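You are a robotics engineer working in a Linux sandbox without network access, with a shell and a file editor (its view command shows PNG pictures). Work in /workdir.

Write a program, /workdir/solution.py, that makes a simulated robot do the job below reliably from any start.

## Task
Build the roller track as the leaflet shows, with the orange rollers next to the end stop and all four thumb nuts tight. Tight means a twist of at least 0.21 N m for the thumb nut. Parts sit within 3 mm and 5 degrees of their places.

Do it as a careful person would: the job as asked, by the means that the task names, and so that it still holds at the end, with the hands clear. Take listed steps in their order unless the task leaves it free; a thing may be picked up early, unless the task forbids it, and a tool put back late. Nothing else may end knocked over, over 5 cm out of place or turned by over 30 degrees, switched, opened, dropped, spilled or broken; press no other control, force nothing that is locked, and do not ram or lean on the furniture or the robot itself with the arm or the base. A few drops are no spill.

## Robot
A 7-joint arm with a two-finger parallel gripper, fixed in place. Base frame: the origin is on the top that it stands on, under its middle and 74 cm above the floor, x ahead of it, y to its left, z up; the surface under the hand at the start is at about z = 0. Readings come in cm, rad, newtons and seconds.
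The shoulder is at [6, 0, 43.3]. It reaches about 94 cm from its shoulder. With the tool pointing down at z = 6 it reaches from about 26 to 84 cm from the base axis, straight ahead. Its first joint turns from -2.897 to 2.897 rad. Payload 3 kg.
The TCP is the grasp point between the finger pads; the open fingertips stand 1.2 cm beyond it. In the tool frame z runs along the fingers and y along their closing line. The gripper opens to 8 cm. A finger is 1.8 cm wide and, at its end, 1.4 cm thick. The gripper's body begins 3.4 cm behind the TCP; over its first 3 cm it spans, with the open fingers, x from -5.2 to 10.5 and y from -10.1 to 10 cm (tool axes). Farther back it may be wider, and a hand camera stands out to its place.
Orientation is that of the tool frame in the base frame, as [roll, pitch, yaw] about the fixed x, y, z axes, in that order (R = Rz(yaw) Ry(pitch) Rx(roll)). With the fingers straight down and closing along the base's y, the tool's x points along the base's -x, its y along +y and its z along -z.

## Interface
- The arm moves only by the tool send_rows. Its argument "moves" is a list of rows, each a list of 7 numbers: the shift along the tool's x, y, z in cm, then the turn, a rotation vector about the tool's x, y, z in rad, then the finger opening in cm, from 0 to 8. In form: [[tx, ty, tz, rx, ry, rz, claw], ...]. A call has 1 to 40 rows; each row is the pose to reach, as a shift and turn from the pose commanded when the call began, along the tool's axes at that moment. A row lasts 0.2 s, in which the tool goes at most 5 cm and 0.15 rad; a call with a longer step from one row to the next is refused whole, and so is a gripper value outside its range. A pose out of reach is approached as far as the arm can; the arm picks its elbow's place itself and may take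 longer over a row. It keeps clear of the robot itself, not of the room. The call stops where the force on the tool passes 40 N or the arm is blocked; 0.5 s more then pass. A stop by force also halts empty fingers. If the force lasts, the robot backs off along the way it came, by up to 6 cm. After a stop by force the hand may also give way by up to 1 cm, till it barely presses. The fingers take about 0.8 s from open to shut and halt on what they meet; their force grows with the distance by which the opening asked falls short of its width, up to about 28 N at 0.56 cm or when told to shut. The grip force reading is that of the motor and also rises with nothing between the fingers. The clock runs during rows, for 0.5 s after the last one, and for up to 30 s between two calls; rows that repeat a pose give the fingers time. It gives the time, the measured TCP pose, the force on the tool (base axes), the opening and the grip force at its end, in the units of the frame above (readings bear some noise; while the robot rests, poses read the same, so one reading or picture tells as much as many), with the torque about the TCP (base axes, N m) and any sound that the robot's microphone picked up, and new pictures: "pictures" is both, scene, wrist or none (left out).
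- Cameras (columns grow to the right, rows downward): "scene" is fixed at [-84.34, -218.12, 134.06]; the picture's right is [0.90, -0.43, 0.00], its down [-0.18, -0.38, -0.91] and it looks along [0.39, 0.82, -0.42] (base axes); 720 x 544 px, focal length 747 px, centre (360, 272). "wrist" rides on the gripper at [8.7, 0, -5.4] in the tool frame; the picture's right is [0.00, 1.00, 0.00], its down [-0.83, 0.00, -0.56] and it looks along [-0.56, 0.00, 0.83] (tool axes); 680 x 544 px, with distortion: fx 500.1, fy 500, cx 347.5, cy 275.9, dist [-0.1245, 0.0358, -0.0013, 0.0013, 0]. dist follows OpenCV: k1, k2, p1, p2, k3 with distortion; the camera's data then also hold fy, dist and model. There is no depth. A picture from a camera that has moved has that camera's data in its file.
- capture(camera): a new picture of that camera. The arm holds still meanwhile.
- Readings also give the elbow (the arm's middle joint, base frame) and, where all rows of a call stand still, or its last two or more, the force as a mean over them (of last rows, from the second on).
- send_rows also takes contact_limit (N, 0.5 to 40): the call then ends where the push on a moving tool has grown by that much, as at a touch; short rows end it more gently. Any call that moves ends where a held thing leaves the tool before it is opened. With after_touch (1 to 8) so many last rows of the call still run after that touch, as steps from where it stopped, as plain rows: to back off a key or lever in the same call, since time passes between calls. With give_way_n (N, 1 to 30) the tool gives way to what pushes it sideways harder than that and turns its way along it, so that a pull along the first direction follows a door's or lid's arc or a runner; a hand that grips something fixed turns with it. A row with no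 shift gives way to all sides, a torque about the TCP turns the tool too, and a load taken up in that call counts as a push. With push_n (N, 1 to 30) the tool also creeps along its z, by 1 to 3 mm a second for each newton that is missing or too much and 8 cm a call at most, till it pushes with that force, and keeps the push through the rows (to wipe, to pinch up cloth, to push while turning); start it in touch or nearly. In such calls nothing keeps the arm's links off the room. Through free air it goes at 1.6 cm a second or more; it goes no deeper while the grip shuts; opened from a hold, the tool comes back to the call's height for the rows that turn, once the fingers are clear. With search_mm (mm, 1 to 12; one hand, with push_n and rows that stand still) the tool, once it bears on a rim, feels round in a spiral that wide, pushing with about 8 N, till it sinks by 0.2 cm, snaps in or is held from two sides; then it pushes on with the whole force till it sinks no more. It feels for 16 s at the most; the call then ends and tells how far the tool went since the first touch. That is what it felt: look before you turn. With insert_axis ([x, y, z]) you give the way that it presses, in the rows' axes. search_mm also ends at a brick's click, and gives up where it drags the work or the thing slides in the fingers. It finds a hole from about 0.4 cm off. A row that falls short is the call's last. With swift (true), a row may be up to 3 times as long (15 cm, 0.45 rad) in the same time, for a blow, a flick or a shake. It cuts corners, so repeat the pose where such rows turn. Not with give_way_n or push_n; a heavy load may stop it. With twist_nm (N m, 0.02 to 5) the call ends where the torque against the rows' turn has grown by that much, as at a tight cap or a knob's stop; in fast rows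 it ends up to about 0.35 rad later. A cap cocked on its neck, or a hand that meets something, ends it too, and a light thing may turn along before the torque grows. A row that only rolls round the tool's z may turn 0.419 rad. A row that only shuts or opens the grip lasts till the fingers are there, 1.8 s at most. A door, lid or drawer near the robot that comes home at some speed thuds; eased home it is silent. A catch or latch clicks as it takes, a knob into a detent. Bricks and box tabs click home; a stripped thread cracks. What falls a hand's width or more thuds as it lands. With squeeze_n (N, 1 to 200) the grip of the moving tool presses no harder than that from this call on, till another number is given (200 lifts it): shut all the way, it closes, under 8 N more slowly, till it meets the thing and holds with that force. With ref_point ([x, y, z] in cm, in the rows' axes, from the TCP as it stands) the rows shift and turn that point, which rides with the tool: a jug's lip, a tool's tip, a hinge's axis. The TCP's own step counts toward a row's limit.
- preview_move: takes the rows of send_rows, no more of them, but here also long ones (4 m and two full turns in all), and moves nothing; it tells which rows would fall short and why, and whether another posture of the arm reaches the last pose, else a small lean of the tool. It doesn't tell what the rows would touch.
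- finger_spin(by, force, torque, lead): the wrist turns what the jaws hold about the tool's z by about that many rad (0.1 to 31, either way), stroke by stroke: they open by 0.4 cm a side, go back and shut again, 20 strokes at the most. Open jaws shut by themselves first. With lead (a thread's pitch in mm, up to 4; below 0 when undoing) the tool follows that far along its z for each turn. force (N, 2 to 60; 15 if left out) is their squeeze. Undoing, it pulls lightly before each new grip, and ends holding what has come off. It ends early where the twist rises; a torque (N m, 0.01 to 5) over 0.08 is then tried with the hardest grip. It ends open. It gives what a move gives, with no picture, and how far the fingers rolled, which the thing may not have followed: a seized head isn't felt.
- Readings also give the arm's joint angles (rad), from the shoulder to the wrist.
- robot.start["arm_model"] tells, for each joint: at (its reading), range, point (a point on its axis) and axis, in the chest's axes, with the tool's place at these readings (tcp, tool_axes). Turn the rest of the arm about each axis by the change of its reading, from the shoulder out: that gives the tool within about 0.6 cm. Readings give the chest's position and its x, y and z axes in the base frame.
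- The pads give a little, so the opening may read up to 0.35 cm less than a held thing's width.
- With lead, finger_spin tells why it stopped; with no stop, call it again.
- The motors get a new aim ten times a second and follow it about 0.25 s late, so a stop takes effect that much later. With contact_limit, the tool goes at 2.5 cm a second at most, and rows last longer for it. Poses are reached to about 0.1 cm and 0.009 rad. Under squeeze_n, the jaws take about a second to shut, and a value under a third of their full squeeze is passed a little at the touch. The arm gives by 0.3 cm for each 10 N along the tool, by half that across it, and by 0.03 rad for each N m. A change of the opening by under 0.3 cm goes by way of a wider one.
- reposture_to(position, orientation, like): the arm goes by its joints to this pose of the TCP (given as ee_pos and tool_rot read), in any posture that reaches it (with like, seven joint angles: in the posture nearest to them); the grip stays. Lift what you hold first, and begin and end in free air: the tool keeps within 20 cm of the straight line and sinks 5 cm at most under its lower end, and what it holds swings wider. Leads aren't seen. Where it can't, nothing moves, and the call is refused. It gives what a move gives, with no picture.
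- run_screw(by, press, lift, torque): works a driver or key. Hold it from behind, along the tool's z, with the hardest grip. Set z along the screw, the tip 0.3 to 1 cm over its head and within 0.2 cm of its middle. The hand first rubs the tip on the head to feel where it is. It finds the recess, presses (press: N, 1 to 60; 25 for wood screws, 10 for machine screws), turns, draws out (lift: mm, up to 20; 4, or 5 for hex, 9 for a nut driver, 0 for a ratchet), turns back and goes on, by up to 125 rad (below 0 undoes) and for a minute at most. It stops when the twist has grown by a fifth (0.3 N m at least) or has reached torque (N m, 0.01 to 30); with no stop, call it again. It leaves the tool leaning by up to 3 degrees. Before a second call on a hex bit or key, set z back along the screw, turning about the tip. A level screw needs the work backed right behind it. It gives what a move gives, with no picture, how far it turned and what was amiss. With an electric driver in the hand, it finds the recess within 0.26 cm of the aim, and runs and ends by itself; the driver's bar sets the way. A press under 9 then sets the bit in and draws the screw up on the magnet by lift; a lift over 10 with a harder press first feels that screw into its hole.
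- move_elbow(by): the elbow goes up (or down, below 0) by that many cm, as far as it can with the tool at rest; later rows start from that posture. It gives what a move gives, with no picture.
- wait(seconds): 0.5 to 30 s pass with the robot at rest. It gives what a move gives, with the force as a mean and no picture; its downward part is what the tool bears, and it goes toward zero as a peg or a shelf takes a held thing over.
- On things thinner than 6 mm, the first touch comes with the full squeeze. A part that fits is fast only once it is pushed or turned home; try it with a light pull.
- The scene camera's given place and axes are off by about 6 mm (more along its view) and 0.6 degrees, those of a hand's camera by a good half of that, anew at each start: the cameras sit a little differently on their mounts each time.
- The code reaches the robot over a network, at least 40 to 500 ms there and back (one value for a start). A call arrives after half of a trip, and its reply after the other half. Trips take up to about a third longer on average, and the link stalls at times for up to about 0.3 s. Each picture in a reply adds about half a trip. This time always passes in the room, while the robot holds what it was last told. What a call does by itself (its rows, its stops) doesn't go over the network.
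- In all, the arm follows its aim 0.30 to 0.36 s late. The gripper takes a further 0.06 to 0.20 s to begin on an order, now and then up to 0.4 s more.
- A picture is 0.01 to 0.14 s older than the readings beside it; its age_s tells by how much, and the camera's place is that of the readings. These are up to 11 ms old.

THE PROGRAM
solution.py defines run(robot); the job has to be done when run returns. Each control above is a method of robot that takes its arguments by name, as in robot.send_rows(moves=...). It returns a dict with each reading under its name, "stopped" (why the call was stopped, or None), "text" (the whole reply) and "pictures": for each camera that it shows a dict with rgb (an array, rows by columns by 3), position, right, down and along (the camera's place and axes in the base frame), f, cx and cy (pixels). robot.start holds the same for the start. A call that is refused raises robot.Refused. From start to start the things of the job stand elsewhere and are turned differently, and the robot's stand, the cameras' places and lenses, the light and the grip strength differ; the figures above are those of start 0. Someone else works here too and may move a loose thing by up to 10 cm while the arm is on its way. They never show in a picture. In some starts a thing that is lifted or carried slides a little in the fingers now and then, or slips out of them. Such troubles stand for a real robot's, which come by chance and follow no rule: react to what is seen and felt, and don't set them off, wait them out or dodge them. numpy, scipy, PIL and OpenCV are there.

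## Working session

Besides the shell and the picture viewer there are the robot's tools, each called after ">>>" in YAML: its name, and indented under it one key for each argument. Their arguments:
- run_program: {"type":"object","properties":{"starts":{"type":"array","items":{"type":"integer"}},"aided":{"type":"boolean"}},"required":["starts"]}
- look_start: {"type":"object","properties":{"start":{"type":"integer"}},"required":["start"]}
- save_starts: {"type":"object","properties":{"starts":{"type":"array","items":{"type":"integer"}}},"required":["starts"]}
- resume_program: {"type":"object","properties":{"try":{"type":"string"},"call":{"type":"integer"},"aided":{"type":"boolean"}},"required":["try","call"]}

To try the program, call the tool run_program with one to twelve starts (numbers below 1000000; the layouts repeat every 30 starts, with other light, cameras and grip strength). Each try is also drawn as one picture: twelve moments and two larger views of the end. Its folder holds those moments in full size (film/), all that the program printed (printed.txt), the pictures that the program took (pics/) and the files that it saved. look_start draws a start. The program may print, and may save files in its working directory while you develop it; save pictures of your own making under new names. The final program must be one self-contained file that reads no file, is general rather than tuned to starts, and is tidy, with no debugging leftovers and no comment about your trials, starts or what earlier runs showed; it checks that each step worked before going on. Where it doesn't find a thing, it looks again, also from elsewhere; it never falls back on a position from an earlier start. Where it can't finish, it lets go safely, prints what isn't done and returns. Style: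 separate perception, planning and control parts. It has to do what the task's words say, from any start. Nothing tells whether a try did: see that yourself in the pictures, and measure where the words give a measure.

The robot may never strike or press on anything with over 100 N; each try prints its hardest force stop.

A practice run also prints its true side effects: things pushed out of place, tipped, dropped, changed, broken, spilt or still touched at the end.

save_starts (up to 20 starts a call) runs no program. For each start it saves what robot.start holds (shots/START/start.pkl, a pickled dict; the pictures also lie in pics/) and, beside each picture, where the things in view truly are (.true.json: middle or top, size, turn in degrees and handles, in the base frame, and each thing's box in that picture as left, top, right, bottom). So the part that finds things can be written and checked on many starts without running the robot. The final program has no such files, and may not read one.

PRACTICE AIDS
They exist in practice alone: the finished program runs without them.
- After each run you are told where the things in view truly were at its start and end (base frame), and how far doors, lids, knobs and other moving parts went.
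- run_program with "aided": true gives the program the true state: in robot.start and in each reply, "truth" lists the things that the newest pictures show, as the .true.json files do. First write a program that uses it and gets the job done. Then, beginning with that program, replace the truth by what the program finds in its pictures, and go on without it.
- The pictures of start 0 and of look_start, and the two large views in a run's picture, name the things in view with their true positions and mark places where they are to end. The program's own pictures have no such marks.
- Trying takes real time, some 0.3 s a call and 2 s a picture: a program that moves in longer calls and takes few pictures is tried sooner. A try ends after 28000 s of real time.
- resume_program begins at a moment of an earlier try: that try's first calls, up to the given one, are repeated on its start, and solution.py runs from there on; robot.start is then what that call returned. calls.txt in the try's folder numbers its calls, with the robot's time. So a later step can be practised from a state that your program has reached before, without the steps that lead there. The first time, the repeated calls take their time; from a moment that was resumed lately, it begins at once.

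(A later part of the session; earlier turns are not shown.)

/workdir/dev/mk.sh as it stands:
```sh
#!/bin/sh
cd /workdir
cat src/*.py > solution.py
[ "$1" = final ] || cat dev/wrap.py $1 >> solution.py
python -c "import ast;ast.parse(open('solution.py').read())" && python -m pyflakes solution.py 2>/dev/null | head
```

```bash
cd /workdir && sh dev/mk.sh && tail -5 solution.py | cut -c1-100 && grep -n "leaflet" dev/replay.py | head; cp -r src /tmp/src_027; cat /tmp/f2_steel.txt
```

```text
    except BaseException: _OUT.write(traceback.format_exc()); _print(traceback.format_exc()[-200:])
    finally:
        j = _J['job']; _snap('end'); _OUT.flush()
        _print('built %d, t %.0f, real %.0f, cpu %.0f' % (len(j.bench.built), j.arm.state['t'], _tim
        pickle.dump(dict(log=_LOG, start={k: v for k, v in robot.start.items() if k not in ('picture
19:        b=Bench(s.cal,True,sn['ends'],thing(sn['leaflet']),fixtures=list(sn['fixtures']),loose=[thing(t) for t in sn['loose']]); b.seats=seats_in_order(-1); b.delivered={thing(t).kind:thing(t) for t in sn.get('delivered',[])}
start61 p25 [([0.1, -12.8, 5.4], 9)] ->  [('steel roller', '0.71', [0.1, 0.0, -0.1], 3)] 36s
start61 p52 [([0.5, 27.6, 2.4], 9)] ->  [('steel roller', '0.85', [0.1, -0.0, -0.1], 0)] 7s
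start61 p60 [([0.7, 25.8, 2.0], 11)] ->  [('steel roller', '0.80', [0.1, -0.1, 0.2], 0)] 6s
start62 p20 [([0.4, -28.7, 2.3], 9)] ->  [('steel roller', '0.80', [0.1, -0.1, 0.0], 0)] 7s
start62 p25 [([0.4, 34.2, 3.9], 41)] ->  [('steel roller', '0.84', [0.1, -0.0, 0.1], 0)] 7s
```

>>> run_program:
  starts: [200,201,202,203,204,205,206,207,208,209,213,214]

```text
start 200: the program ran to its end; ended at 1550 s after 820 calls; force stops 0; side effects: none; picture: runs/027_start200/film.png
truly, at the start (base frame, cm): steel roller middle [40.5, 44.7, 2.4], turned -90.0 degrees; steel roller middle [40.5, 35.9, 2.4], turned -90.0 degrees; steel roller middle [40.5, 31.4, 2.4], turned -90.0 degrees; steel roller middle [40.5, 27.1, 2.4], turned -90.0 degrees; steel roller middle [40.5, -29.3, 2.4], turned -90.0 degrees; steel roller middle [40.5, -38.1, 2.4], turned -90.0 degrees; steel roller middle [40.5, -42.5, 2.4], turned -90.0 degrees; brake roller middle [40.5, 40.2, 2.4], turned -90.0 degrees; brake roller middle [40.5, -33.8, 2.4], turned -90.0 degrees; red end stop middle [25.5, -34.6, 4.4], turned 0.0 degrees; yellow guide bar middle [20.3, 0.5, 0.9], turned -86.0 degrees; yellow guide bar middle [26.4, -4.7, 0.9], turned -87.0 degrees; thumb nut middle [45.0, 9.7, 0.8], turned 115.0 degrees; track leaflet middle [61.2, -6.5, 13.3], turned -92.0 degrees
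truly, at the end (base frame, cm): steel roller middle [40.0, 13.3, 4.2], turned -90.0 degrees; steel roller middle [40.0, 4.1, 4.2], turned -90.0 degrees; steel roller middle [40.0, -5.1, 4.2], turned -90.0 degrees; steel roller middle [40.0, -0.5, 4.2], turned -90.0 degrees; steel roller middle [40.0, 17.8, 4.2], turned -90.0 degrees; steel roller middle [40.0, -9.8, 4.2], turned -90.0 degrees; steel roller middle [39.9, 8.7, 4.2], turned -90.0 degrees; brake roller middle [39.9, -19.0, 4.2], turned -90.0 degrees; brake roller middle [40.0, -14.4, 4.2], turned -90.0 degrees; red end stop middle [39.9, -22.3, 5.8], turned 90.0 degrees; yellow guide bar middle [48.7, -0.6, 5.9], turned -90.0 degrees; yellow guide bar middle [31.4, -0.6, 5.9], turned -90.0 degrees; thumb nut middle [48.7, 15.5, 7.6], turned 94.0 degrees; thumb nut middle [31.3, -16.7, 7.6], turned 26.0 degrees; thumb nut middle [31.3, 15.5, 7.6], turned 13.0 degrees; thumb nut middle [48.7, -16.7, 7.6], turned 34.0 degrees
built 16, t 1550, real 1433, cpu 94

start 201: the program ran to its end; ended at 1518 s after 885 calls; force stops 0; side effects: none; picture: runs/027_start201/film.png
truly, at the start (base frame, cm): steel roller middle [40.5, 44.7, 2.4], turned -90.0 degrees; steel roller middle [40.5, 35.9, 2.4], turned -90.0 degrees; steel roller middle [40.5, 31.4, 2.4], turned -90.0 degrees; steel roller middle [40.5, 27.1, 2.4], turned -90.0 degrees; steel roller middle [40.5, -29.3, 2.4], turned -90.0 degrees; steel roller middle [40.5, -38.1, 2.4], turned -90.0 degrees; steel roller middle [40.5, -42.5, 2.4], turned -90.0 degrees; brake roller middle [40.5, 40.2, 2.4], turned -90.0 degrees; brake roller middle [40.5, -33.8, 2.4], turned -90.0 degrees; red end stop middle [25.5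, -34.6, 4.4], turned 0.0 degrees; yellow guide bar middle [18.5, 9.9, 0.9], turned -88.0 degrees; yellow guide bar middle [25.4, -4.2, 0.9], turned -86.0 degrees; thumb nut middle [35.5, 21.5, 0.8], turned -40.0 degrees; thumb nut middle [27.4, 25.4, 0.8], turned 93.0 degrees; track leaflet middle [62.1, -0.1, 13.3], turned -90.0 degrees
truly, at the end (base frame, cm): steel roller middle [40.0, 17.9, 4.2], turned -90.0 degrees; steel roller middle [40.0, -5.2, 4.2], turned -90.0 degrees; steel roller middle [40.0, -0.5, 4.2], turned -90.0 degrees; steel roller middle [39.9, 4.0, 4.2], turned -90.0 degrees; steel roller middle [39.9, 13.2, 4.2], turned -90.0 degrees; steel roller middle [40.1, -9.7, 4.2], turned -90.0 degrees; steel roller middle [39.9, 8.7, 4.2], turned -90.0 degrees; brake roller middle [40.1, -18.9, 4.2], turned -90.0 degrees; brake roller middle [40.0, -14.4, 4.2], turned -90.0 degrees; red end stop middle [40.1, -22.3, 5.8], turned 90.0 degrees; yellow guide bar middle [48.7, -0.5, 5.9], turned -90.0 degrees; yellow guide bar middle [31.4, -0.5, 5.9], turned -90.0 degrees; thumb nut middle [48.7, 15.5, 7.6], turned 30.0 degrees; thumb nut middle [48.7, -16.7, 7.6], turned 22.0 degrees; thumb nut middle [31.3, 15.5, 7.6], turned -59.0 degrees; thumb nut middle [31.3, -16.7, 7.6], turned 47.0 degrees
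built 16, t 1518, real 1434, cpu 96

start 202: the program ran to its end; ended at 1342 s after 710 calls; force stops 0; side effects: none; picture: runs/027_start202/film.png
truly, at the start (base frame, cm): steel roller middle [77.9, 20.6, 2.4], turned -135.0 degrees; steel roller middle [71.7, 14.4, 2.4], turned -135.0 degrees; steel roller middle [68.5, 11.2, 2.4], turned -135.0 degrees; steel roller middle [65.5, 8.2, 2.4], turned -135.0 degrees; steel roller middle [25.6, -31.7, 2.4], turned -135.0 degrees; steel roller middle [19.3, -37.9, 2.4], turned -135.0 degrees; steel roller middle [16.2, -41.0, 2.4], turned -135.0 degrees; brake roller middle [74.7, 17.4, 2.4], turned -135.0 degrees; brake roller middle [22.4, -34.9, 2.4], turned -135.0 degrees; red end stop middle [11.2, -24.8, 4.4], turned -45.0 degrees; yellow guide bar middle [27.3, 0.3, 0.9], turned -129.0 degrees; yellow guide bar middle [35.9, -4.5, 0.9], turned -136.0 degrees; thumb nut middle [54.8, 26.9, 0.8], turned -58.0 degrees; thumb nut middle [63.8, 26.5, 0.8], turned 50.0 degrees; track leaflet middle [66.3, -21.5, 13.3], turned -134.0 degrees
truly, at the end (base frame, cm): steel roller middle [58.5, 2.1, 4.2], turned -135.0 degrees; steel roller middle [42.3, -14.3, 4.2], turned -135.0 degrees; steel roller middle [45.6, -11.0, 4.2], turned -135.0 degrees; steel roller middle [48.8, -7.7, 4.2], turned -135.0 degrees; steel roller middle [55.3, -1.2, 4.2], turned -135.0 degrees; steel roller middle [39.0, -17.5, 4.2], turned -135.0 degrees; steel roller middle [52.1, -4.5, 4.2], turned -135.0 degrees; brake roller middle [32.5, -24.0, 4.2], turned -135.0 degrees; brake roller middle [35.8, -20.7, 4.2], turned -135.0 degrees; red end stop middle [30.3, -26.4, 5.8], turned 45.0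 degrees; yellow guide bar middle [51.7, -17.1, 5.9], turned -135.0 degrees; yellow guide bar middle [39.4, -4.8, 5.9], turned -135.0 degrees; thumb nut middle [50.8, 6.5, 7.6], turned -101.0 degrees; thumb nut middle [28.0, -16.3, 7.6], turned 37.0 degrees; thumb nut middle [40.3, -28.6, 7.6], turned -89.0 degrees; thumb nut middle [63.1, -5.8, 7.6], turned -155.0 degrees
built 16, t 1342, real 1273, cpu 58

start 203: the program ran to its end; ended at 1631 s after 758 calls; force stops 0; side effects: none; picture: runs/027_start203/film.png
truly, at the start (base frame, cm): steel roller middle [40.5, 69.7, 2.4], turned -90.0 degrees; steel roller middle [40.5, 60.9, 2.4], turned -90.0 degrees; steel roller middle [40.5, 56.4, 2.4], turned -90.0 degrees; steel roller middle [40.5, 52.1, 2.4], turned -90.0 degrees; steel roller middle [40.5, -4.3, 2.4], turned -90.0 degrees; steel roller middle [40.5, -13.1, 2.4], turned -90.0 degrees; steel roller middle [40.5, -17.5, 2.4], turned -90.0 degrees; brake roller middle [40.5, 65.2, 2.4], turned -90.0 degrees; brake roller middle [40.5, -8.8, 2.4], turned -90.0 degrees; red end stop middle [25.5, -9.6, 4.4], turned 0.0 degrees; yellow guide bar middle [18.4, 27.6, 0.9], turned -84.0 degrees; yellow guide bar middle [24.8, 22.8, 0.9], turned -91.0 degrees; thumb nut middle [24.6, 77.9, 0.8], turned 166.0 degrees; thumb nut middle [26.1, 66.1, 0.8], turned 124.0 degrees; thumb nut middle [16.2, 56.0, 0.8], turned 122.0 degrees; thumb nut middle [25.6, 46.9, 0.8], turned -15.0 degrees
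truly, at the end (base frame, cm): steel roller middle [40.0, 42.8, 4.2], turned -90.0 degrees; steel roller middle [40.0, 19.9, 4.2], turned -90.0 degrees; steel roller middle [40.0, 24.5, 4.2], turned -90.0 degrees; steel roller middle [40.0, 29.1, 4.2], turned -90.0 degrees; steel roller middle [40.1, 38.3, 4.2], turned -90.0 degrees; steel roller middle [40.0, 15.3, 4.2], turned -90.0 degrees; steel roller middle [39.9, 33.7, 4.2], turned -90.0 degrees; brake roller middle [40.0, 6.0, 4.2], turned -90.0 degrees; brake roller middle [40.0, 10.6, 4.2], turned 90.0 degrees; red end stop middle [39.9, 2.7, 5.8], turned -90.0 degrees; yellow guide bar middle [48.7, 24.5, 5.9], turned -90.0 degrees; yellow guide bar middle [31.3, 24.3, 5.9], turned -90.0 degrees; thumb nut middle [31.3, 8.3, 7.6], turned 120.0 degrees; thumb nut middle [48.7, 40.5, 7.6], turned 93.0 degrees; thumb nut middle [48.7, 8.3, 7.6], turned 76.0 degrees; thumb nut middle [31.3, 40.5, 7.6], turned -49.0 degrees
built 16, t 1630, real 1441, cpu 74

start 204: the program ran to its end; ended at 1667 s after 772 calls; force stops 0; side effects: none; picture: runs/027_start204/film.png
truly, at the start (base frame, cm): steel roller middle [40.5, 69.7, 2.4], turned -90.0 degrees; steel roller middle [40.5, 60.9, 2.4], turned -90.0 degrees; steel roller middle [40.5, 56.4, 2.4], turned -90.0 degrees; steel roller middle [40.5, 52.1, 2.4], turned -90.0 degrees; steel roller middle [40.5, -4.3, 2.4], turned -90.0 degrees; steel roller middle [40.5, -13.1, 2.4], turned -90.0 degrees; steel roller middle [40.5, -17.5, 2.4], turned -90.0 degrees; brake roller middle [40.5, 65.2, 2.4], turned -90.0 degrees; brake roller middle [40.5, -8.8, 2.4], turned -90.0 degrees; red end stop middle [25.5, -9.6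, 4.4], turned 0.0 degrees; yellow guide bar middle [17.6, 25.0, 0.9], turned -89.0 degrees; yellow guide bar middle [27.9, 22.5, 0.9], turned -89.0 degrees; thumb nut middle [17.7, 66.1, 0.8], turned 158.0 degrees; thumb nut middle [16.3, 49.7, 0.8], turned 81.0 degrees; thumb nut middle [20.3, 57.0, 0.8], turned 173.0 degrees; thumb nut middle [35.0, 47.1, 0.8], turned 96.0 degrees
truly, at the end (base frame, cm): steel roller middle [40.0, 38.2, 4.2], turned -90.0 degrees; steel roller middle [40.0, 29.1, 4.2], turned -90.0 degrees; steel roller middle [40.0, 15.3, 4.2], turned -90.0 degrees; steel roller middle [40.1, 19.9, 4.2], turned -90.0 degrees; steel roller middle [40.1, 42.9, 4.2], turned -90.0 degrees; steel roller middle [40.0, 24.5, 4.2], turned -90.0 degrees; steel roller middle [39.9, 33.7, 4.2], turned -90.0 degrees; brake roller middle [40.0, 6.0, 4.2], turned -90.0 degrees; brake roller middle [40.0, 10.6, 4.2], turned -90.0 degrees; red end stop middle [40.0, 2.7, 5.8], turned 90.0 degrees; yellow guide bar middle [48.7, 24.5, 5.9], turned -90.0 degrees; yellow guide bar middle [31.3, 24.5, 5.9], turned -90.0 degrees; thumb nut middle [48.7, 40.5, 7.6], turned 126.0 degrees; thumb nut middle [31.3, 8.3, 7.6], turned 47.0 degrees; thumb nut middle [48.7, 8.3, 7.6], turned 142.0 degrees; thumb nut middle [31.3, 40.5, 7.6], turned 19.0 degrees
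built 16, t 1667, real 1434, cpu 81

start 205: the program ran to its end; ended at 1428 s after 715 calls; force stops 0; side effects: none; picture: runs/027_start205/film.png
truly, at the start (base frame, cm): steel roller middle [40.5, 59.7, 2.4], turned -90.0 degrees; steel roller middle [40.5, 50.9, 2.4], turned -90.0 degrees; steel roller middle [40.5, 46.3, 2.4], turned -90.0 degrees; steel roller middle [40.5, 42.1, 2.4], turned -90.0 degrees; steel roller middle [40.5, -14.3, 2.4], turned -90.0 degrees; steel roller middle [40.5, -23.1, 2.4], turned -90.0 degrees; steel roller middle [40.5, -27.5, 2.4], turned -90.0 degrees; brake roller middle [40.5, 55.1, 2.4], turned -90.0 degrees; brake roller middle [40.5, -18.9, 2.4], turned -90.0 degrees; red end stop middle [25.5, -19.6, 4.4], turned 0.0 degrees; yellow guide bar middle [17.5, 17.6, 0.9], turned -94.0 degrees; yellow guide bar middle [24.4, 11.8, 0.9], turned -91.0 degrees; thumb nut middle [24.0, 61.7, 0.8], turned 3.0 degrees; thumb nut middle [15.5, 45.1, 0.8], turned 81.0 degrees; thumb nut middle [20.7, 45.0, 0.8], turned -1.0 degrees; thumb nut middle [28.8, 38.0, 0.8], turned 119.0 degrees
truly, at the end (base frame, cm): steel roller middle [40.0, 32.9, 4.2], turned -90.0 degrees; steel roller middle [40.0, 19.1, 4.2], turned -90.0 degrees; steel roller middle [40.0, 9.9, 4.2], turned -90.0 degrees; steel roller middle [40.0, 14.5, 4.2], turned -90.0 degrees; steel roller middle [40.0, 28.3, 4.2], turned -90.0 degrees; steel roller middle [40.1, 5.3, 4.2], turned -90.0 degrees; steel roller middle [40.0, 23.7, 4.2], turned -90.0 degrees; brake roller middle [40.0, -4.0, 4.2], turned -90.0 degrees; brake roller middle [40.0, 0.6, 4.2], turned -90.0 degrees; red end stop middle [39.9, -7.3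, 5.8], turned 90.0 degrees; yellow guide bar middle [48.6, 14.5, 5.9], turned -90.0 degrees; yellow guide bar middle [31.2, 14.5, 5.9], turned -90.0 degrees; thumb nut middle [48.7, 30.5, 7.6], turned -22.0 degrees; thumb nut middle [48.7, -1.7, 7.6], turned 62.0 degrees; thumb nut middle [31.3, 30.5, 7.6], turned -38.0 degrees; thumb nut middle [31.3, -1.7, 7.6], turned 44.0 degrees
built 16, t 1427, real 1345, cpu 75

start 206: the program ran to its end; ended at 1421 s after 684 calls; force stops 0; side effects: none; picture: runs/027_start206/film.png
truly, at the start (base frame, cm): steel roller middle [40.5, 49.7, 2.4], turned -90.0 degrees; steel roller middle [40.5, 40.9, 2.4], turned -90.0 degrees; steel roller middle [40.5, 36.4, 2.4], turned -90.0 degrees; steel roller middle [40.5, 32.1, 2.4], turned -90.0 degrees; steel roller middle [40.5, -24.3, 2.4], turned -90.0 degrees; steel roller middle [40.5, -33.1, 2.4], turned -90.0 degrees; steel roller middle [40.5, -37.5, 2.4], turned -90.0 degrees; brake roller middle [40.5, 45.2, 2.4], turned -90.0 degrees; brake roller middle [40.5, -28.8, 2.4], turned -90.0 degrees; red end stop middle [25.5, -29.6, 4.4], turned 0.0 degrees; yellow guide bar middle [18.7, 14.6, 0.9], turned -93.0 degrees; yellow guide bar middle [25.0, 4.1, 0.9], turned -94.0 degrees; thumb nut middle [12.7, 46.3, 0.8], turned -115.0 degrees; thumb nut middle [22.3, 41.6, 0.8], turned 76.0 degrees; thumb nut middle [37.1, 16.1, 0.8], turned -121.0 degrees; track leaflet middle [62.9, 4.4, 13.3], turned -90.0 degrees
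truly, at the end (base frame, cm): steel roller middle [39.9, 22.9, 4.2], turned -90.0 degrees; steel roller middle [40.1, 9.1, 4.2], turned -90.0 degrees; steel roller middle [40.0, -0.2, 4.2], turned -90.0 degrees; steel roller middle [40.0, 4.4, 4.2], turned -90.0 degrees; steel roller middle [40.1, 18.2, 4.2], turned -90.0 degrees; steel roller middle [40.0, -4.7, 4.2], turned -90.0 degrees; steel roller middle [39.9, 13.7, 4.2], turned -90.0 degrees; brake roller middle [40.0, -14.0, 4.2], turned -90.0 degrees; brake roller middle [40.0, -9.3, 4.2], turned -90.0 degrees; red end stop middle [39.9, -17.2, 5.8], turned 90.0 degrees; yellow guide bar middle [48.8, 4.5, 5.9], turned -90.0 degrees; yellow guide bar middle [31.3, 4.4, 5.9], turned -90.0 degrees; thumb nut middle [48.7, 20.5, 7.6], turned -142.0 degrees; thumb nut middle [31.3, -11.7, 7.6], turned 48.0 degrees; thumb nut middle [48.7, -11.7, 7.6], turned 49.0 degrees; thumb nut middle [31.3, 20.5, 7.6], turned -153.0 degrees
built 16, t 1421, real 1314, cpu 62

start 207: the program ran to its end; ended at 1339 s after 702 calls; force stops 0; side effects: none; picture: runs/027_start207/film.png
truly, at the start (base frame, cm): steel roller middle [40.5, 59.7, 2.4], turned -90.0 degrees; steel roller middle [40.5, 50.9, 2.4], turned -90.0 degrees; steel roller middle [40.5, 46.4, 2.4], turned -90.0 degrees; steel roller middle [40.5, 42.1, 2.4], turned -90.0 degrees; steel roller middle [40.5, -14.3, 2.4], turned -90.0 degrees; steel roller middle [40.5, -23.1, 2.4], turned -90.0 degrees; steel roller middle [40.5, -27.5, 2.4], turned -90.0 degrees; brake roller middle [40.5, 55.2, 2.4], turned -90.0 degrees; brake roller middle [40.5, -18.8, 2.4], turned -90.0 degrees; red end stop middle [25.5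, -19.6, 4.4], turned 0.0 degrees; yellow guide bar middle [17.5, 20.6, 0.9], turned -89.0 degrees; yellow guide bar middle [24.6, 11.1, 0.9], turned -87.0 degrees; thumb nut middle [7.8, 57.6, 0.8], turned 123.0 degrees; thumb nut middle [36.6, 25.2, 0.8], turned -179.0 degrees; track leaflet middle [59.8, 12.1, 13.3], turned -90.0 degrees
truly, at the end (base frame, cm): steel roller middle [40.0, 28.3, 4.2], turned -90.0 degrees; steel roller middle [40.0, 19.1, 4.2], turned -90.0 degrees; steel roller middle [40.1, 9.8, 4.2], turned -90.0 degrees; steel roller middle [40.0, 14.4, 4.2], turned -90.0 degrees; steel roller middle [40.0, 32.9, 4.2], turned -90.0 degrees; steel roller middle [39.9, 5.2, 4.2], turned -90.0 degrees; steel roller middle [40.0, 23.6, 4.2], turned -90.0 degrees; brake roller middle [40.0, -4.0, 4.2], turned -90.0 degrees; brake roller middle [39.9, 0.7, 4.2], turned -90.0 degrees; red end stop middle [40.0, -7.3, 5.8], turned -90.0 degrees; yellow guide bar middle [48.7, 14.4, 5.9], turned -90.0 degrees; yellow guide bar middle [31.2, 14.4, 5.9], turned -90.0 degrees; thumb nut middle [48.7, -1.7, 7.6], turned 80.0 degrees; thumb nut middle [31.3, -1.7, 7.6], turned 69.0 degrees; thumb nut middle [48.7, 30.5, 7.6], turned 147.0 degrees; thumb nut middle [31.3, 30.5, 7.6], turned 121.0 degrees
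built 16, t 1338, real 1294, cpu 69

start 208: the program ran to its end; ended at 1670 s after 829 calls; force stops 0; side effects: none; picture: runs/027_start208/film.png
truly, at the start (base frame, cm): steel roller middle [40.5, 44.7, 2.4], turned -90.0 degrees; steel roller middle [40.5, 35.9, 2.4], turned -90.0 degrees; steel roller middle [40.5, 31.4, 2.4], turned -90.0 degrees; steel roller middle [40.5, 27.1, 2.4], turned -90.0 degrees; steel roller middle [40.5, -29.3, 2.4], turned -90.0 degrees; steel roller middle [40.5, -38.1, 2.4], turned -90.0 degrees; steel roller middle [40.5, -42.5, 2.4], turned -90.0 degrees; brake roller middle [40.5, 40.2, 2.4], turned -90.0 degrees; brake roller middle [40.5, -33.8, 2.4], turned -90.0 degrees; red end stop middle [25.5, -34.6, 4.4], turned 0.0 degrees; yellow guide bar middle [17.2, -1.5, 0.9], turned -100.0 degrees; yellow guide bar middle [28.4, 6.1, 0.9], turned -88.0 degrees; thumb nut middle [23.9, 50.4, 0.8], turned -103.0 degrees; thumb nut middle [23.7, 36.5, 0.8], turned 101.0 degrees; thumb nut middle [44.7, 21.4, 0.8], turned -160.0 degrees; track leaflet middle [61.4, 8.2, 13.3], turned -88.0 degrees
truly, at the end (base frame, cm): steel roller middle [40.0, 13.3, 4.2], turned -90.0 degrees; steel roller middle [40.0, -9.8, 4.2], turned -90.0 degrees; steel roller middle [39.9, -5.1, 4.2], turned -90.0 degrees; steel roller middle [40.0, -0.5, 4.2], turned -90.0 degrees; steel roller middle [40.1, 17.8, 4.2], turned -90.0 degrees; steel roller middle [40.0, 4.1, 4.2], turned -90.0 degrees; steel roller middle [40.0, 8.7, 4.2], turned -90.0 degrees; brake roller middle [40.0, -19.0, 4.2], turned -90.0 degrees; brake roller middle [40.0, -14.4, 4.2], turned -90.0 degrees; red end stop middle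 [40.0, -22.3, 5.8], turned 90.0 degrees; yellow guide bar middle [48.7, -0.5, 5.9], turned -90.0 degrees; yellow guide bar middle [31.3, -0.6, 5.9], turned -90.0 degrees; thumb nut middle [31.3, -16.7, 7.6], turned -133.0 degrees; thumb nut middle [31.3, 15.5, 7.6], turned 53.0 degrees; thumb nut middle [48.7, -16.7, 7.6], turned 12.0 degrees; thumb nut middle [48.7, 15.5, 7.6], turned 143.0 degrees
built 16, t 1669, real 1503, cpu 104

start 209: the program ran to its end; ended at 1312 s after 741 calls; force stops 0; side effects: none; picture: runs/027_start209/film.png
truly, at the start (base frame, cm): steel roller middle [40.5, 44.7, 2.4], turned -90.0 degrees; steel roller middle [40.5, 35.9, 2.4], turned -90.0 degrees; steel roller middle [40.5, 31.4, 2.4], turned -90.0 degrees; steel roller middle [40.5, 27.1, 2.4], turned -90.0 degrees; steel roller middle [40.5, -29.3, 2.4], turned -90.0 degrees; steel roller middle [40.5, -38.1, 2.4], turned -90.0 degrees; steel roller middle [40.5, -42.5, 2.4], turned -90.0 degrees; brake roller middle [40.5, 40.2, 2.4], turned -90.0 degrees; brake roller middle [40.5, -33.8, 2.4], turned -90.0 degrees; red end stop middle [25.5, -34.6, 4.4], turned 0.0 degrees; yellow guide bar middle [18.9, 6.8, 0.9], turned -88.0 degrees; yellow guide bar middle [25.1, -3.4, 0.9], turned -92.0 degrees; thumb nut middle [23.7, 51.4, 0.8], turned -86.0 degrees; thumb nut middle [28.3, 25.8, 0.8], turned 125.0 degrees; thumb nut middle [36.2, 9.4, 0.8], turned -179.0 degrees; track leaflet middle [61.2, -6.3, 13.3], turned -88.0 degrees
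truly, at the end (base frame, cm): steel roller middle [40.0, 17.9, 4.2], turned -90.0 degrees; steel roller middle [39.9, 4.1, 4.2], turned -90.0 degrees; steel roller middle [40.0, -5.1, 4.2], turned -90.0 degrees; steel roller middle [40.0, -0.5, 4.2], turned -90.0 degrees; steel roller middle [40.0, 13.3, 4.2], turned -90.0 degrees; steel roller middle [40.0, -9.8, 4.2], turned -90.0 degrees; steel roller middle [39.9, 8.7, 4.2], turned -90.0 degrees; brake roller middle [40.0, -19.0, 4.2], turned -90.0 degrees; brake roller middle [40.0, -14.4, 4.2], turned -90.0 degrees; red end stop middle [40.0, -22.3, 5.8], turned -90.0 degrees; yellow guide bar middle [48.7, -0.6, 5.9], turned -90.0 degrees; yellow guide bar middle [31.3, -0.5, 5.9], turned -90.0 degrees; thumb nut middle [48.7, 15.5, 7.6], turned -119.0 degrees; thumb nut middle [48.7, -16.7, 7.6], turned 0.0 degrees; thumb nut middle [31.3, -16.7, 7.6], turned 121.0 degrees; thumb nut middle [31.3, 15.5, 7.6], turned 148.0 degrees
built 16, t 1312, real 1345, cpu 73

start 213: the program ran to its end; ended at 1457 s after 654 calls; force stops 0; side effects: none; picture: runs/027_start213/film.png
truly, at the start (base frame, cm): steel roller middle [40.5, 34.7, 2.4], turned -90.0 degrees; steel roller middle [40.5, 25.9, 2.4], turned -90.0 degrees; steel roller middle [40.5, 21.4, 2.4], turned -90.0 degrees; steel roller middle [40.5, 17.1, 2.4], turned -90.0 degrees; steel roller middle [40.5, -39.3, 2.4], turned -90.0 degrees; steel roller middle [40.5, -48.1, 2.4], turned -90.0 degrees; steel roller middle [40.5, -52.5, 2.4], turned -90.0 degrees; brake roller middle [40.5, 30.2, 2.4], turned -90.0 degrees; brake roller middle [40.5, -43.8, 2.4], turned -90.0 degrees; red end stop middle [25.5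, -44.6, 4.4], turned 0.0 degrees; yellow guide bar middle [17.2, -16.0, 0.9], turned -82.0 degrees; yellow guide bar middle [28.0, -8.7, 0.9], turned 89.0 degrees; thumb nut middle [28.0, 15.8, 0.8], turned 81.0 degrees; track leaflet middle [60.9, 1.2, 13.3], turned -90.0 degrees
truly, at the end (base frame, cm): steel roller middle [40.0, 7.9, 4.2], turned -90.0 degrees; steel roller middle [40.0, -5.9, 4.2], turned -90.0 degrees; steel roller middle [40.0, -15.1, 4.2], turned -90.0 degrees; steel roller middle [40.0, -10.6, 4.2], turned -90.0 degrees; steel roller middle [39.9, 3.3, 4.2], turned -90.0 degrees; steel roller middle [40.0, -19.7, 4.2], turned -90.0 degrees; steel roller middle [39.9, -1.4, 4.2], turned -90.0 degrees; brake roller middle [40.1, -28.9, 4.2], turned -90.0 degrees; brake roller middle [40.1, -24.3, 4.2], turned -90.0 degrees; red end stop middle [40.0, -32.3, 5.8], turned 90.0 degrees; yellow guide bar middle [48.8, -10.6, 5.9], turned -90.0 degrees; yellow guide bar middle [31.4, -10.6, 5.9], turned 90.0 degrees; thumb nut middle [48.7, 5.5, 7.6], turned 67.0 degrees; thumb nut middle [31.3, 5.5, 7.6], turned 52.0 degrees; thumb nut middle [48.7, -26.7, 7.6], turned 34.0 degrees; track leaflet middle [63.1, 1.1, 13.3], turned -90.0 degrees
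Stopped, as the thumb nut on the right near stud could not be fitted. Not done: thumb nut on the right near stud.
built 15, t 1457, real 1506, cpu 282

start 214: the program ran to its end; ended at 1605 s after 811 calls; force stops 0; side effects: none; picture: runs/027_start214/film.png
truly, at the start (base frame, cm): steel roller middle [40.5, 44.7, 2.4], turned -90.0 degrees; steel roller middle [40.5, 35.9, 2.4], turned -90.0 degrees; steel roller middle [40.5, 31.3, 2.4], turned -90.0 degrees; steel roller middle [40.5, 27.1, 2.4], turned -90.0 degrees; steel roller middle [40.5, -29.3, 2.4], turned -90.0 degrees; steel roller middle [40.5, -38.1, 2.4], turned -90.0 degrees; steel roller middle [40.5, -42.5, 2.4], turned -90.0 degrees; brake roller middle [40.5, 40.1, 2.4], turned -90.0 degrees; brake roller middle [40.5, -33.9, 2.4], turned -90.0 degrees; red end stop middle [25.5, -34.6, 4.4], turned 0.0 degrees; yellow guide bar middle [19.8, -13.3, 0.9], turned -95.0 degrees; yellow guide bar middle [28.5, 5.3, 0.9], turned -89.0 degrees; thumb nut middle [36.1, 51.5, 0.8], turned -114.0 degrees; thumb nut middle [27.2, 39.9, 0.8], turned 112.0 degrees; thumb nut middle [37.5, 20.7, 0.8], turned 128.0 degrees
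truly, at the end (base frame, cm): steel roller middle [40.1, 13.3, 4.2], turned -90.0 degrees; steel roller middle [40.0, 4.1, 4.2], turned -90.0 degrees; steel roller middle [40.0, -0.5, 4.2], turned -90.0 degrees; steel roller middle [40.1, -5.2, 4.2], turned -90.0 degrees; steel roller middle [39.9, 17.8, 4.2], turned -90.0 degrees; steel roller middle [40.1, -9.8, 4.2], turned -90.0 degrees; steel roller middle [39.9, 8.7, 4.2], turned -90.0 degrees; brake roller middle [40.1, -14.4, 4.2], turned -90.0 degrees; brake roller middle [40.0, -19.0, 4.2], turned -90.0 degrees; red end stop middle [40.1, -22.3, 5.8], turned -90.0 degrees; yellow guide bar middle [48.8, -0.6, 5.9], turned -90.0 degrees; yellow guide bar middle [31.3, -0.5, 5.9], turned -90.0 degrees; thumb nut middle [31.3, 15.5, 7.6], turned -140.0 degrees; thumb nut middle [48.7, -16.7, 7.6], turned 67.0 degrees; thumb nut middle [31.3, -16.7, 7.6], turned 119.0 degrees; thumb nut middle [48.7, 15.5, 7.6], turned 67.0 degrees
built 16, t 1605, real 1431, cpu 77
```

View /workdir/runs/027_start213/film.png

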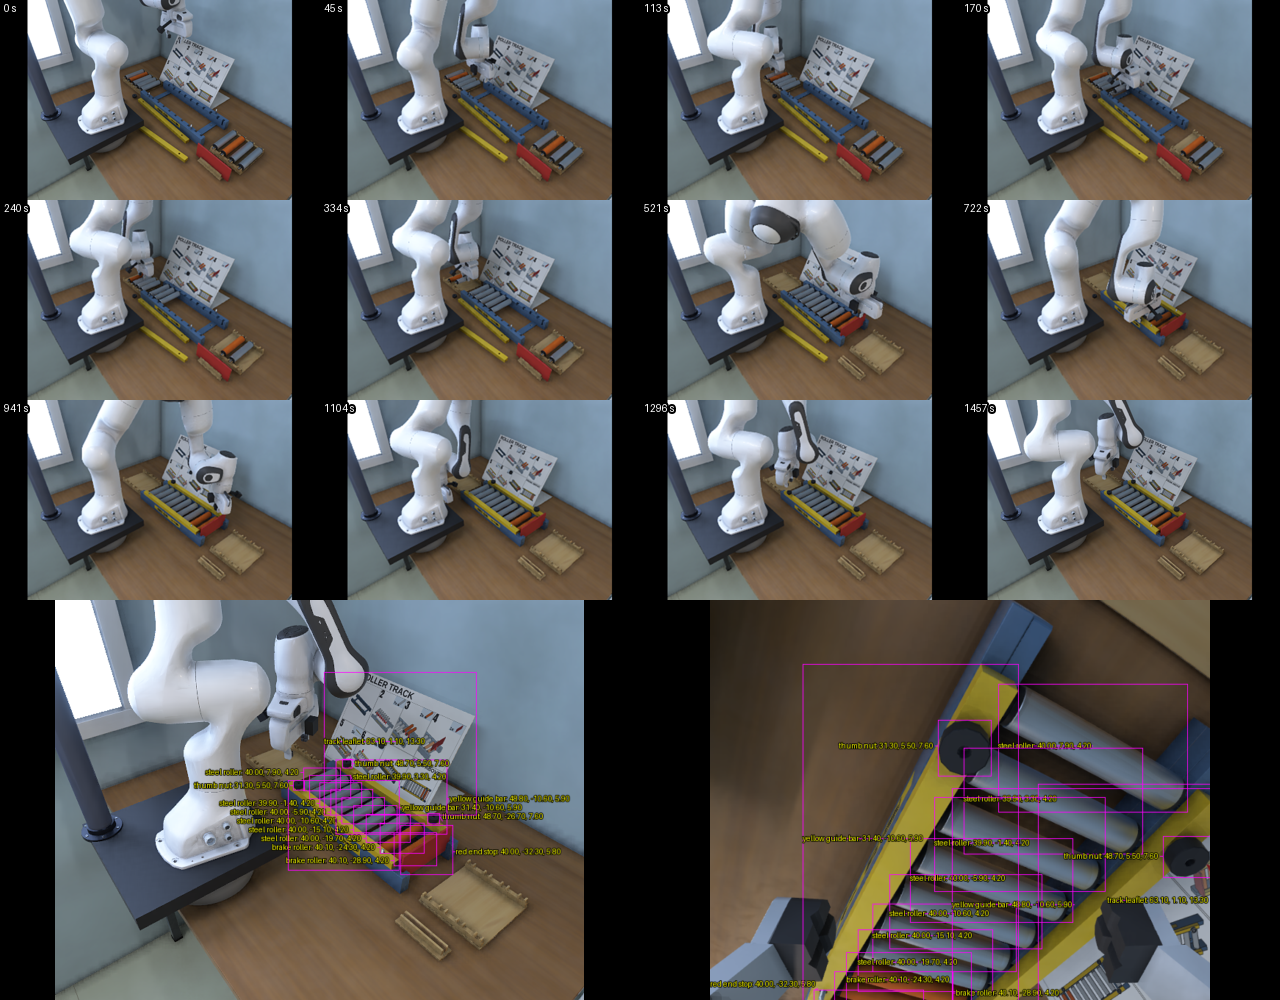

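```bash
cd /workdir; cp solution.py /tmp/solution_027.py; cat dev/tr.sh; tail -30 runs/027_start213/trace.txt | cut -c1-220; grep -c "" runs/027*/trace.txt; grep -h "PRINT" runs/027*/trace.txt | cut -c1-200 | grep -v "is built" | head -40
```

```text
#!/bin/sh
# tr.sh RUN FROM_PATTERN [N]
f=$(ls -d /workdir/runs/*$1 | tail -1)/trace.txt
sed -n "/$2/,\$p" $f | sed 's/-0\.0\b/0/g; s/\b0\.0\b/0/g; s/, /,/g; s/  */ /g' | cut -c1-${4:-170} | head -${3:-60}
[1358 c649]   let go at [-8.71, 16.15, 19.52]
[1378 c650] ADVANCE thumb nut on the right near stud
[1378 c650]   !! _advance Trouble the hand cannot get at any thumb nut
[1378 c650] PRINT Trouble with the thumb nut on the right near stud: the hand cannot get at any thumb nut.
[1378 c650]   let go at [-8.71, 16.16, 19.52]
[1399 c651] ADVANCE thumb nut on the right near stud
[1399 c651]   !! _advance Trouble the hand cannot get at any thumb nut
[1399 c651] PRINT Trouble with the thumb nut on the right near stud: the hand cannot get at any thumb nut.
[1399 c651]   let go at [-8.71, 16.15, 19.52]
[1418 c652] ADVANCE thumb nut on the right near stud
[1418 c652]   !! _advance Trouble the hand cannot get at any thumb nut
[1418 c652] PRINT Trouble with the thumb nut on the right near stud: the hand cannot get at any thumb nut.
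[1418 c652]   let go at [-8.71, 16.16, 19.52]
[1437 c653] ADVANCE thumb nut on the right near stud
[1437 c653]   !! _advance Trouble the hand cannot get at any thumb nut
[1437 c653] PRINT Trouble with the thumb nut on the right near stud: the hand cannot get at any thumb nut.
[1437 c653]   let go at [-8.71, 16.16, 19.51]
[1457 c654] ADVANCE thumb nut on the right near stud
[1457 c654]   !! _advance Trouble the hand cannot get at any thumb nut
[1457 c654] PRINT Trouble with the thumb nut on the right near stud: the hand cannot get at any thumb nut.
[1457 c654]   let go at [-8.71, 16.16, 19.51]
[1457 c654] ADVANCE thumb nut on the right near stud
[1457 c654]   !! _advance Trouble the hand cannot get at any thumb nut
[1457 c654] PRINT Trouble with the thumb nut on the right near stud: the hand cannot get at any thumb nut.
[1457 c654]   let go at [-8.71, 16.16, 19.51]
[1457 c654] ADVANCE thumb nut on the right near stud
[1457 c654]   !! _advance Trouble the hand cannot get at any thumb nut
[1457 c654] PRINT Trouble with the thumb nut on the right near stud: the hand cannot get at any thumb nut.
[1457 c654]   let go at [-8.71, 16.16, 19.51]
[1457 c654] PRINT Stopped, as the thumb nut on the right near stud could not be fitted. Not done: thumb nut on the right near stud.
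runs/027_start200/trace.txt:350
runs/027_start201/trace.txt:374
runs/027_start202/trace.txt:307
runs/027_start203/trace.txt:323
runs/027_start204/trace.txt:345
runs/027_start205/trace.txt:325
runs/027_start206/trace.txt:306
runs/027_start207/trace.txt:312
runs/027_start208/trace.txt:349
runs/027_start209/trace.txt:328
runs/027_start213/trace.txt:333
runs/027_start214/trace.txt:335
[1263 c661] PRINT Trouble with the thumb nut on the left near stud: the hand has no room to turn the thumb nut.
[ 114 c54] PRINT Trouble with the steel roller in notch 1: the thumb nut slipped out of the fingers.
[ 316 c180] PRINT Trouble with the steel roller in notch 4: the steel roller slipped out of the fingers.
[ 424 c197] PRINT Trouble with the steel roller in notch 7: the steel roller slipped out of the fingers.
[ 250 c105] PRINT Trouble with the steel roller in notch 2: the steel roller slipped out of the fingers.
[1256 c594] PRINT Trouble with the thumb nut on the left near stud: the thumb nut is not where it was.
[ 646 c345] PRINT Trouble with the thumb nut on the left far stud: the thumb nut is not where it was.
[1318 c654] PRINT Trouble with the thumb nut on the left near stud: the hand has no room to turn the thumb nut.
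[1275 c643] PRINT Trouble with the thumb nut on the right near stud: the hand cannot get at any thumb nut.
[1298 c645] PRINT Trouble with the thumb nut on the right near stud: the hand cannot get at any thumb nut.
[1319 c647] PRINT Trouble with the thumb nut on the right near stud: the hand cannot get at any thumb nut.
[1339 c648] PRINT Trouble with the thumb nut on the right near stud: the hand cannot get at any thumb nut.
[1358 c649] PRINT Trouble with the thumb nut on the right near stud: the hand cannot get at any thumb nut.
[1378 c650] PRINT Trouble with the thumb nut on the right near stud: the hand cannot get at any thumb nut.
[1399 c651] PRINT Trouble with the thumb nut on the right near stud: the hand cannot get at any thumb nut.
[1418 c652] PRINT Trouble with the thumb nut on the right near stud: the hand cannot get at any thumb nut.
[1437 c653] PRINT Trouble with the thumb nut on the right near stud: the hand cannot get at any thumb nut.
[1457 c654] PRINT Trouble with the thumb nut on the right near stud: the hand cannot get at any thumb nut.
[1457 c654] PRINT Trouble with the thumb nut on the right near stud: the hand cannot get at any thumb nut.
[1457 c654] PRINT Trouble with the thumb nut on the right near stud: the hand cannot get at any thumb nut.
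[1457 c654] PRINT Stopped, as the thumb nut on the right near stud could not be fitted. Not done: thumb nut on the right near stud.
```

```bash
cd /workdir && cat /tmp/f2_steel.txt | cut -c1-200; cat dev/replay.py dev/stuck.py; cat /tmp/t3.py
```

```text
start61 p25 [([0.1, -12.8, 5.4], 9)] ->  [('steel roller', '0.71', [0.1, 0.0, -0.1], 3)] 36s
start61 p52 [([0.5, 27.6, 2.4], 9)] ->  [('steel roller', '0.85', [0.1, -0.0, -0.1], 0)] 7s
start61 p60 [([0.7, 25.8, 2.0], 11)] ->  [('steel roller', '0.80', [0.1, -0.1, 0.2], 0)] 6s
start62 p20 [([0.4, -28.7, 2.3], 9)] ->  [('steel roller', '0.80', [0.1, -0.1, 0.0], 0)] 7s
start62 p25 [([0.4, 34.2, 3.9], 41)] ->  [('steel roller', '0.84', [0.1, -0.0, 0.1], 0)] 7s
start62 p48 [([0.7, 34.2, 3.9], 82), ([0.3, 23.1, 5.8], 10)] ->  [('steel roller', '0.89', [0.1, -0.0, 0.1], 3), ('steel roller', '0.88', [0.1, 0.0, 0.1], 0)] 37s
start62 p56 [([-0.1, 6.0, 5.3], 9)] ->  [('steel roller', '0.91', [0.9, 28.2, -1.3], 0)] 7s
start62 p90 [([1.2, 34.2, 3.9], 144), ([0.6, 36.5, 2.3], 9), ([0.6, 31.9, 2.3], 40)] ->  [('steel roller', '0.56', [-9.8, -50.3, 5.4], 9)] 37s
start64 p39 [([0.5, 43.6, 2.4], 9)] ->  [('steel roller', '0.74', [0.0, -0.1, 0.0], 0)] 7s
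start64 p57 [([0.5, 32.0, 2.4], 45)] ->  [('steel roller', '0.76', [0.0, 0.0, -0.0], 0)] 6s
start64 p73 [([0.5, 27.6, 2.4], 27)] ->  [('steel roller', '0.83', [0.0, -0.0, -0.0], 0)] 5s
start65 p20 [([0.0, -13.8, 4.1], 39)] ->  [('steel roller', '0.72', [0.1, 31.0, -2.9], 0)] 33s
start65 p25 [([0.6, 45.6, 2.7], 10)] ->  [('steel roller', '0.83', [-0.1, 0.1, -0.2], 0)] 5s
start65 p35 [([1.1, -22.5, 3.8], 35)] ->  [('steel roller', '0.89', [0.0, 0.0, 0.0], 23)] 135s
start65 p47 [([0.7, -22.6, 3.7], 24)] ->  [('steel roller', '0.76', [-0.7, 8.7, 0.4], 1)] 84s
start65 p60 [([0.7, 36.4, 2.3], 9)] ->  [('steel roller', '0.83', [-0.0, -0.0, 0.0], 0)] 15s
start65 p114 [([0.9, -24.4, 1.3], 9)] ->  [('steel roller', '0.88', [-0.0, -0.1, 0.0], 0)] 55s
start66 p20 [([0.1, -20.0, 5.3], 45)] ->  [('steel roller', '0.83', [0.1, 0.1, 0.0], 2)] 41s
start66 p30 [([0.7, 45.2, 2.3], 9)] ->  [('steel roller', '0.81', [-0.0, 0.0, 0.1], 0)] 7s
start66 p63 [([0.5, -37.6, 2.3], 9)] ->  [('steel roller', '0.85', [0.1, 0.1, 0.0], 0)] 7s
start67 p27 [([0.3, -17.5, 5.3], 28)] ->  [('steel roller', '0.72', [0.0, 0.0, -0.2], 7)] 42s
start69 p27 [([0.3, -24.4, 1.3], 14)] ->  [('steel roller', '0.87', [0.0, -0.0, -0.0], 3)] 32s
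start69 p37 [([0.5, 29.8, 3.9], 6)] ->  [('steel roller', '0.80', [0.1, 0.0, 0.2], 0)] 6s
start69 p80 [([1.2, 29.8, 3.9], 27), ([0.6, 32.1, 2.3], 27), ([0.6, 27.5, 2.3], 10)] ->  [('steel roller', '0.55', [2.4, -45.2, -1.2], 0)] 29s
start72 p20 [([0.4, -14.2, 5.8], 120)] ->  [('steel roller', '0.73', [0.1, -0.0, 0.0], 3)] 32s
start72 p25 [([0.0, 9.8, 4.8], 116)] ->  [('steel roller', '0.78', [0.1, 0.0, -0.0], 4)] 34s
start72 p35 [([0.5, 45.2, 2.4], 9)] ->  [('steel roller', '0.81', [0.1, -0.1, -0.0], 0)] 6s
start72 p48 [([0.1, -27.5, 2.1], 116)] ->  [('steel roller', '0.86', [0.1, -0.1, 0.1], 0)] 6s
start72 p56 [([0.0, -16.4, 5.4], 99)] ->  [('steel roller', '0.79', [0.0, -0.0, -0.1], 0)] 36s
start72 p69 [([-0.1, 16.1, 5.7], 6)] ->  [('steel roller', '0.94', [0.0, -0.0, 0.2], 0)] 7s
start73 p26 [([0.3, 38.6, 4.0], 27)] ->  [('steel roller', '1.04', [0.0, 0.0, 0.1], 0)] 7s
start73 p36 [([0.6, -42.0, 2.3], 9)] ->  [('steel roller', '0.85', [-0.1, 0.0, -0.0], 0)] 6s
start73 p49 [([0.7, 27.6, 2.3], 9)] ->  [('steel roller', '1.00', [-0.4, 11.0, 1.7], 0)] 8s
start73 p88 [([0.8, 38.6, 3.9], 77), ([0.7, 36.3, 2.3], 11)] ->  [('steel roller', '0.78', [0.0, -0.0, 0.1], 1)] 42s
start76 p25 [([0.6, -28.8, 2.4], 45)] ->  [('steel roller', '0.86', [-0.0, 0.0, -0.1], 0)] 8s
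start76 p49 [([0.5, 36.5, 2.4], 9)] ->  [('steel roller', '0.86', [0.0, -0.0, -0.1], 0)] 8s
start76 p69 [([0.6, 27.5, 2.4], 11)] ->  [('steel roller', '0.81', [0.0, 0.0, -0.0], 0)] 10s
start78 p30 [([0.4, -42.0, 2.4], 9)] ->  [('steel roller', '0.89', [0.1, 0.1, 0.0], 0)] 6s
start78 p54 [([0.3, 32.0, 2.4], 9)] ->  [('steel roller', '0.91', [0.0, 0.0, -0.0], 0)] 7s
start78 p62 [([0.4, 27.6, 2.4], 99)] ->  [('steel roller', '0.85', [0.0, -0.0, -0.0], 0)] 7s
start78 p70 [([0.4, 24.7, 1.4], 152)] ->  [('steel roller', '0.82', [-0.0, 0.0, -0.0], 0)] 53s
start78 p88 [([0.4, -37.6, 2.4], 9)] ->  [('steel roller', '0.88', [0.0, -0.0, 0.0], 0)] 10s
start79 p33 [([0.6, -28.7, 2.3], 9)] ->  [('steel roller', '0.81', [0.0, -0.0, -0.0], 0)] 7s
start79 p37 [([0.5, 45.2, 2.3], 9)] ->  [('steel roller', '0.92', [0.1, 0.0, 0.0], 0)] 6s
start79 p69 [([0.5, 27.6, 2.3], 27)] ->  [('steel roller', '0.85', [0.1, 0.0, 0.0], 0)] 6s
import sys; sys.path.insert(0,'/workdir/dev')
from data import *
KINDS={k.name:k for k in (STEEL_ROLLER,ORANGE_ROLLER,STOP,BAR,NUT,LEAFLET)}
KINDS.update({'slant nut':NUT_ASLANT,'edge nut':NUT_ON_EDGE,'head nut':NUT_ON_HEAD,'flat stop':FLAT_STOP,'upended stop':UPENDED_STOP})
def thing(s): return None if s is None else Thing(KINDS[s[0]],s[1],s[2])
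class Run:
    def __init__(s,name):
        s.dir=glob.glob('/workdir/runs/*'+name)[-1] if not name.startswith('/') else name
        s.dir=sorted(glob.glob('/workdir/runs/*'+name))[-1] if not name.startswith('/') else name
        D=pickle.load(open(s.dir+'/log.pkl','rb')); s.log=D['log']; s.start=D['start']
        s.pics={l['n']:l for l in s.log if l['tag']=='pic'}; s.snaps=[l for l in s.log if 'cal' in l]
        s.files=sorted(f for f in glob.glob(s.dir+'/pics/*wrist.png') if not os.path.basename(f).startswith('000')); s.files.sort(key=lambda f:int(os.path.basename(f).split('_')[0]))
        s.cal=Calibration(*s.snaps[-1]['cal']); s.base=s.cal.base@shift(*s.cal.tool_offset)
    def view(s,n):
        l=s.pics[n]; pic=dict(l['meta']); pic['rgb']=cv2.imread(s.files[n-1])[:,:,::-1]
        return View(pic,l['reading'],l['gap'],s.cal)
    def snap(s,n): return [x for x in s.snaps if x['pics']<n][-1]
    def bench(s,sn):
        b=Bench(s.cal,True,sn['ends'],thing(sn['leaflet']),fixtures=list(sn['fixtures']),loose=[thing(t) for t in sn['loose']]); b.seats=seats_in_order(-1); b.delivered={thing(t).kind:thing(t) for t in sn.get('delivered',[])}
        b.built={x:thing(sn['built'][x.name]) for x in b.seats if x.name in sn['built']}; return b
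    def planner(s,sn):
        K=Kinematics(s.start); K.base=s.base; return Planner(K,s.bench(sn),sn['joints'],sn['aim'])
    def truth(s,n,key=''):
        return [(t['name'],apply(s.base,t['centre']).round(2),t['yaw']) for t in s.pics[n]['truth'] or [] if key in t['name']]
    def calls(s,a,b):
        for l in s.log:
            if l['tag']=='call' and a<=l['call']<=b:
                o=l['o']; print(l['call'],l['name'],{k:(np.round(v[0],2).tolist(),v[1]) if k=='moves' else v for k,v in l['kw'].items() if k not in('like','position','orientation')},apply(s.base,o['ee_pos']).round(2),'F',o['force'],'T',o['torque'],'gap',o['finger_gap'],o['stopped'])
    def show(s,n,things=None,**k):
        v=s.view(n); sn=s.snap(n)
        if things is None:
            things=[thing(sn['thing'])] if sn['tag']=='again' and sn['pics']==n-1 else [Thing(KINDS[sn['kind']],v.tool@sn['before'])] if sn['tag']=='held' and sn['pics']==n-1 else []
        return draw(v,things,**k)
"""replans the 'cannot get at' moments: RUNS"""
import sys; sys.path.insert(0,'/workdir/dev')
from replay import *
KN={v:k for k,v in KINDS.items()}
def cases(pats,what='cannot get at'):
    for d in sum((sorted(glob.glob('/workdir/runs/'+a)) for a in pats),[]):
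        try: R=Run(d)
        except Exception: continue
        seen=set()
        for i,sn in enumerate(R.snaps):
            if sn['tag']=='trouble' and what in sn['what']:
                adv=[x for x in R.snaps[:i] if x['tag']=='advance'][-1]; P=R.planner(adv); seat=[s for s in P.bench.seats if s.name==adv['seat']][0]
                T=P.bench.of_kind(seat.kind); key=(seat.kind.name,len(T))
                if key in seen: continue
                seen.add(key); yield d[-11:],R,P,seat,T
def desc(t): return '%s%s y%.2f t%s'%(KN[t.kind],t.place.round(1),heading(t.pose),t.pose[2,:2].round(2))
if __name__=='__main__':
    for name,R,P,seat,T in cases(sys.argv[1:]):
        t0=time.time(); s=P.next_step(T,seat)
        print(name,[desc(t) for t in T],'->',None if s is None else ('drag',(s.end-s.touch)[:3,3].round(1)) if isinstance(s,Drag) else (s.seat.name,step_between(s.thing.pose@turn(x=np.pi),s.grip.pose).round(2),s.grip.opening),'%.0fs'%(time.time()-t0),flush=True)
import sys; sys.path.insert(0,'/workdir/dev')
import plantest, sol, signal, traceback
from plantest import *
def h(*a): raise TimeoutError
signal.signal(signal.SIGALRM,h)
for k in map(int,sys.argv[1:]):
    signal.alarm(40)
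    try: play(k)
    except TimeoutError:
        tb=sys.exc_info()[2]
        while tb:
            f=tb.tb_frame
            if f.f_code.co_name=='play': print(k,'TIMEOUT',' '.join(f.f_locals['out']),f.f_locals['seat'].name,[t.place.round(1) for t in f.f_locals['things']])
            elif f.f_code.co_name in('drag','transfer','_press'): print('   in',f.f_code.co_name,f.f_locals.get('step'))
            tb=tb.tb_next
    signal.alarm(0)
```

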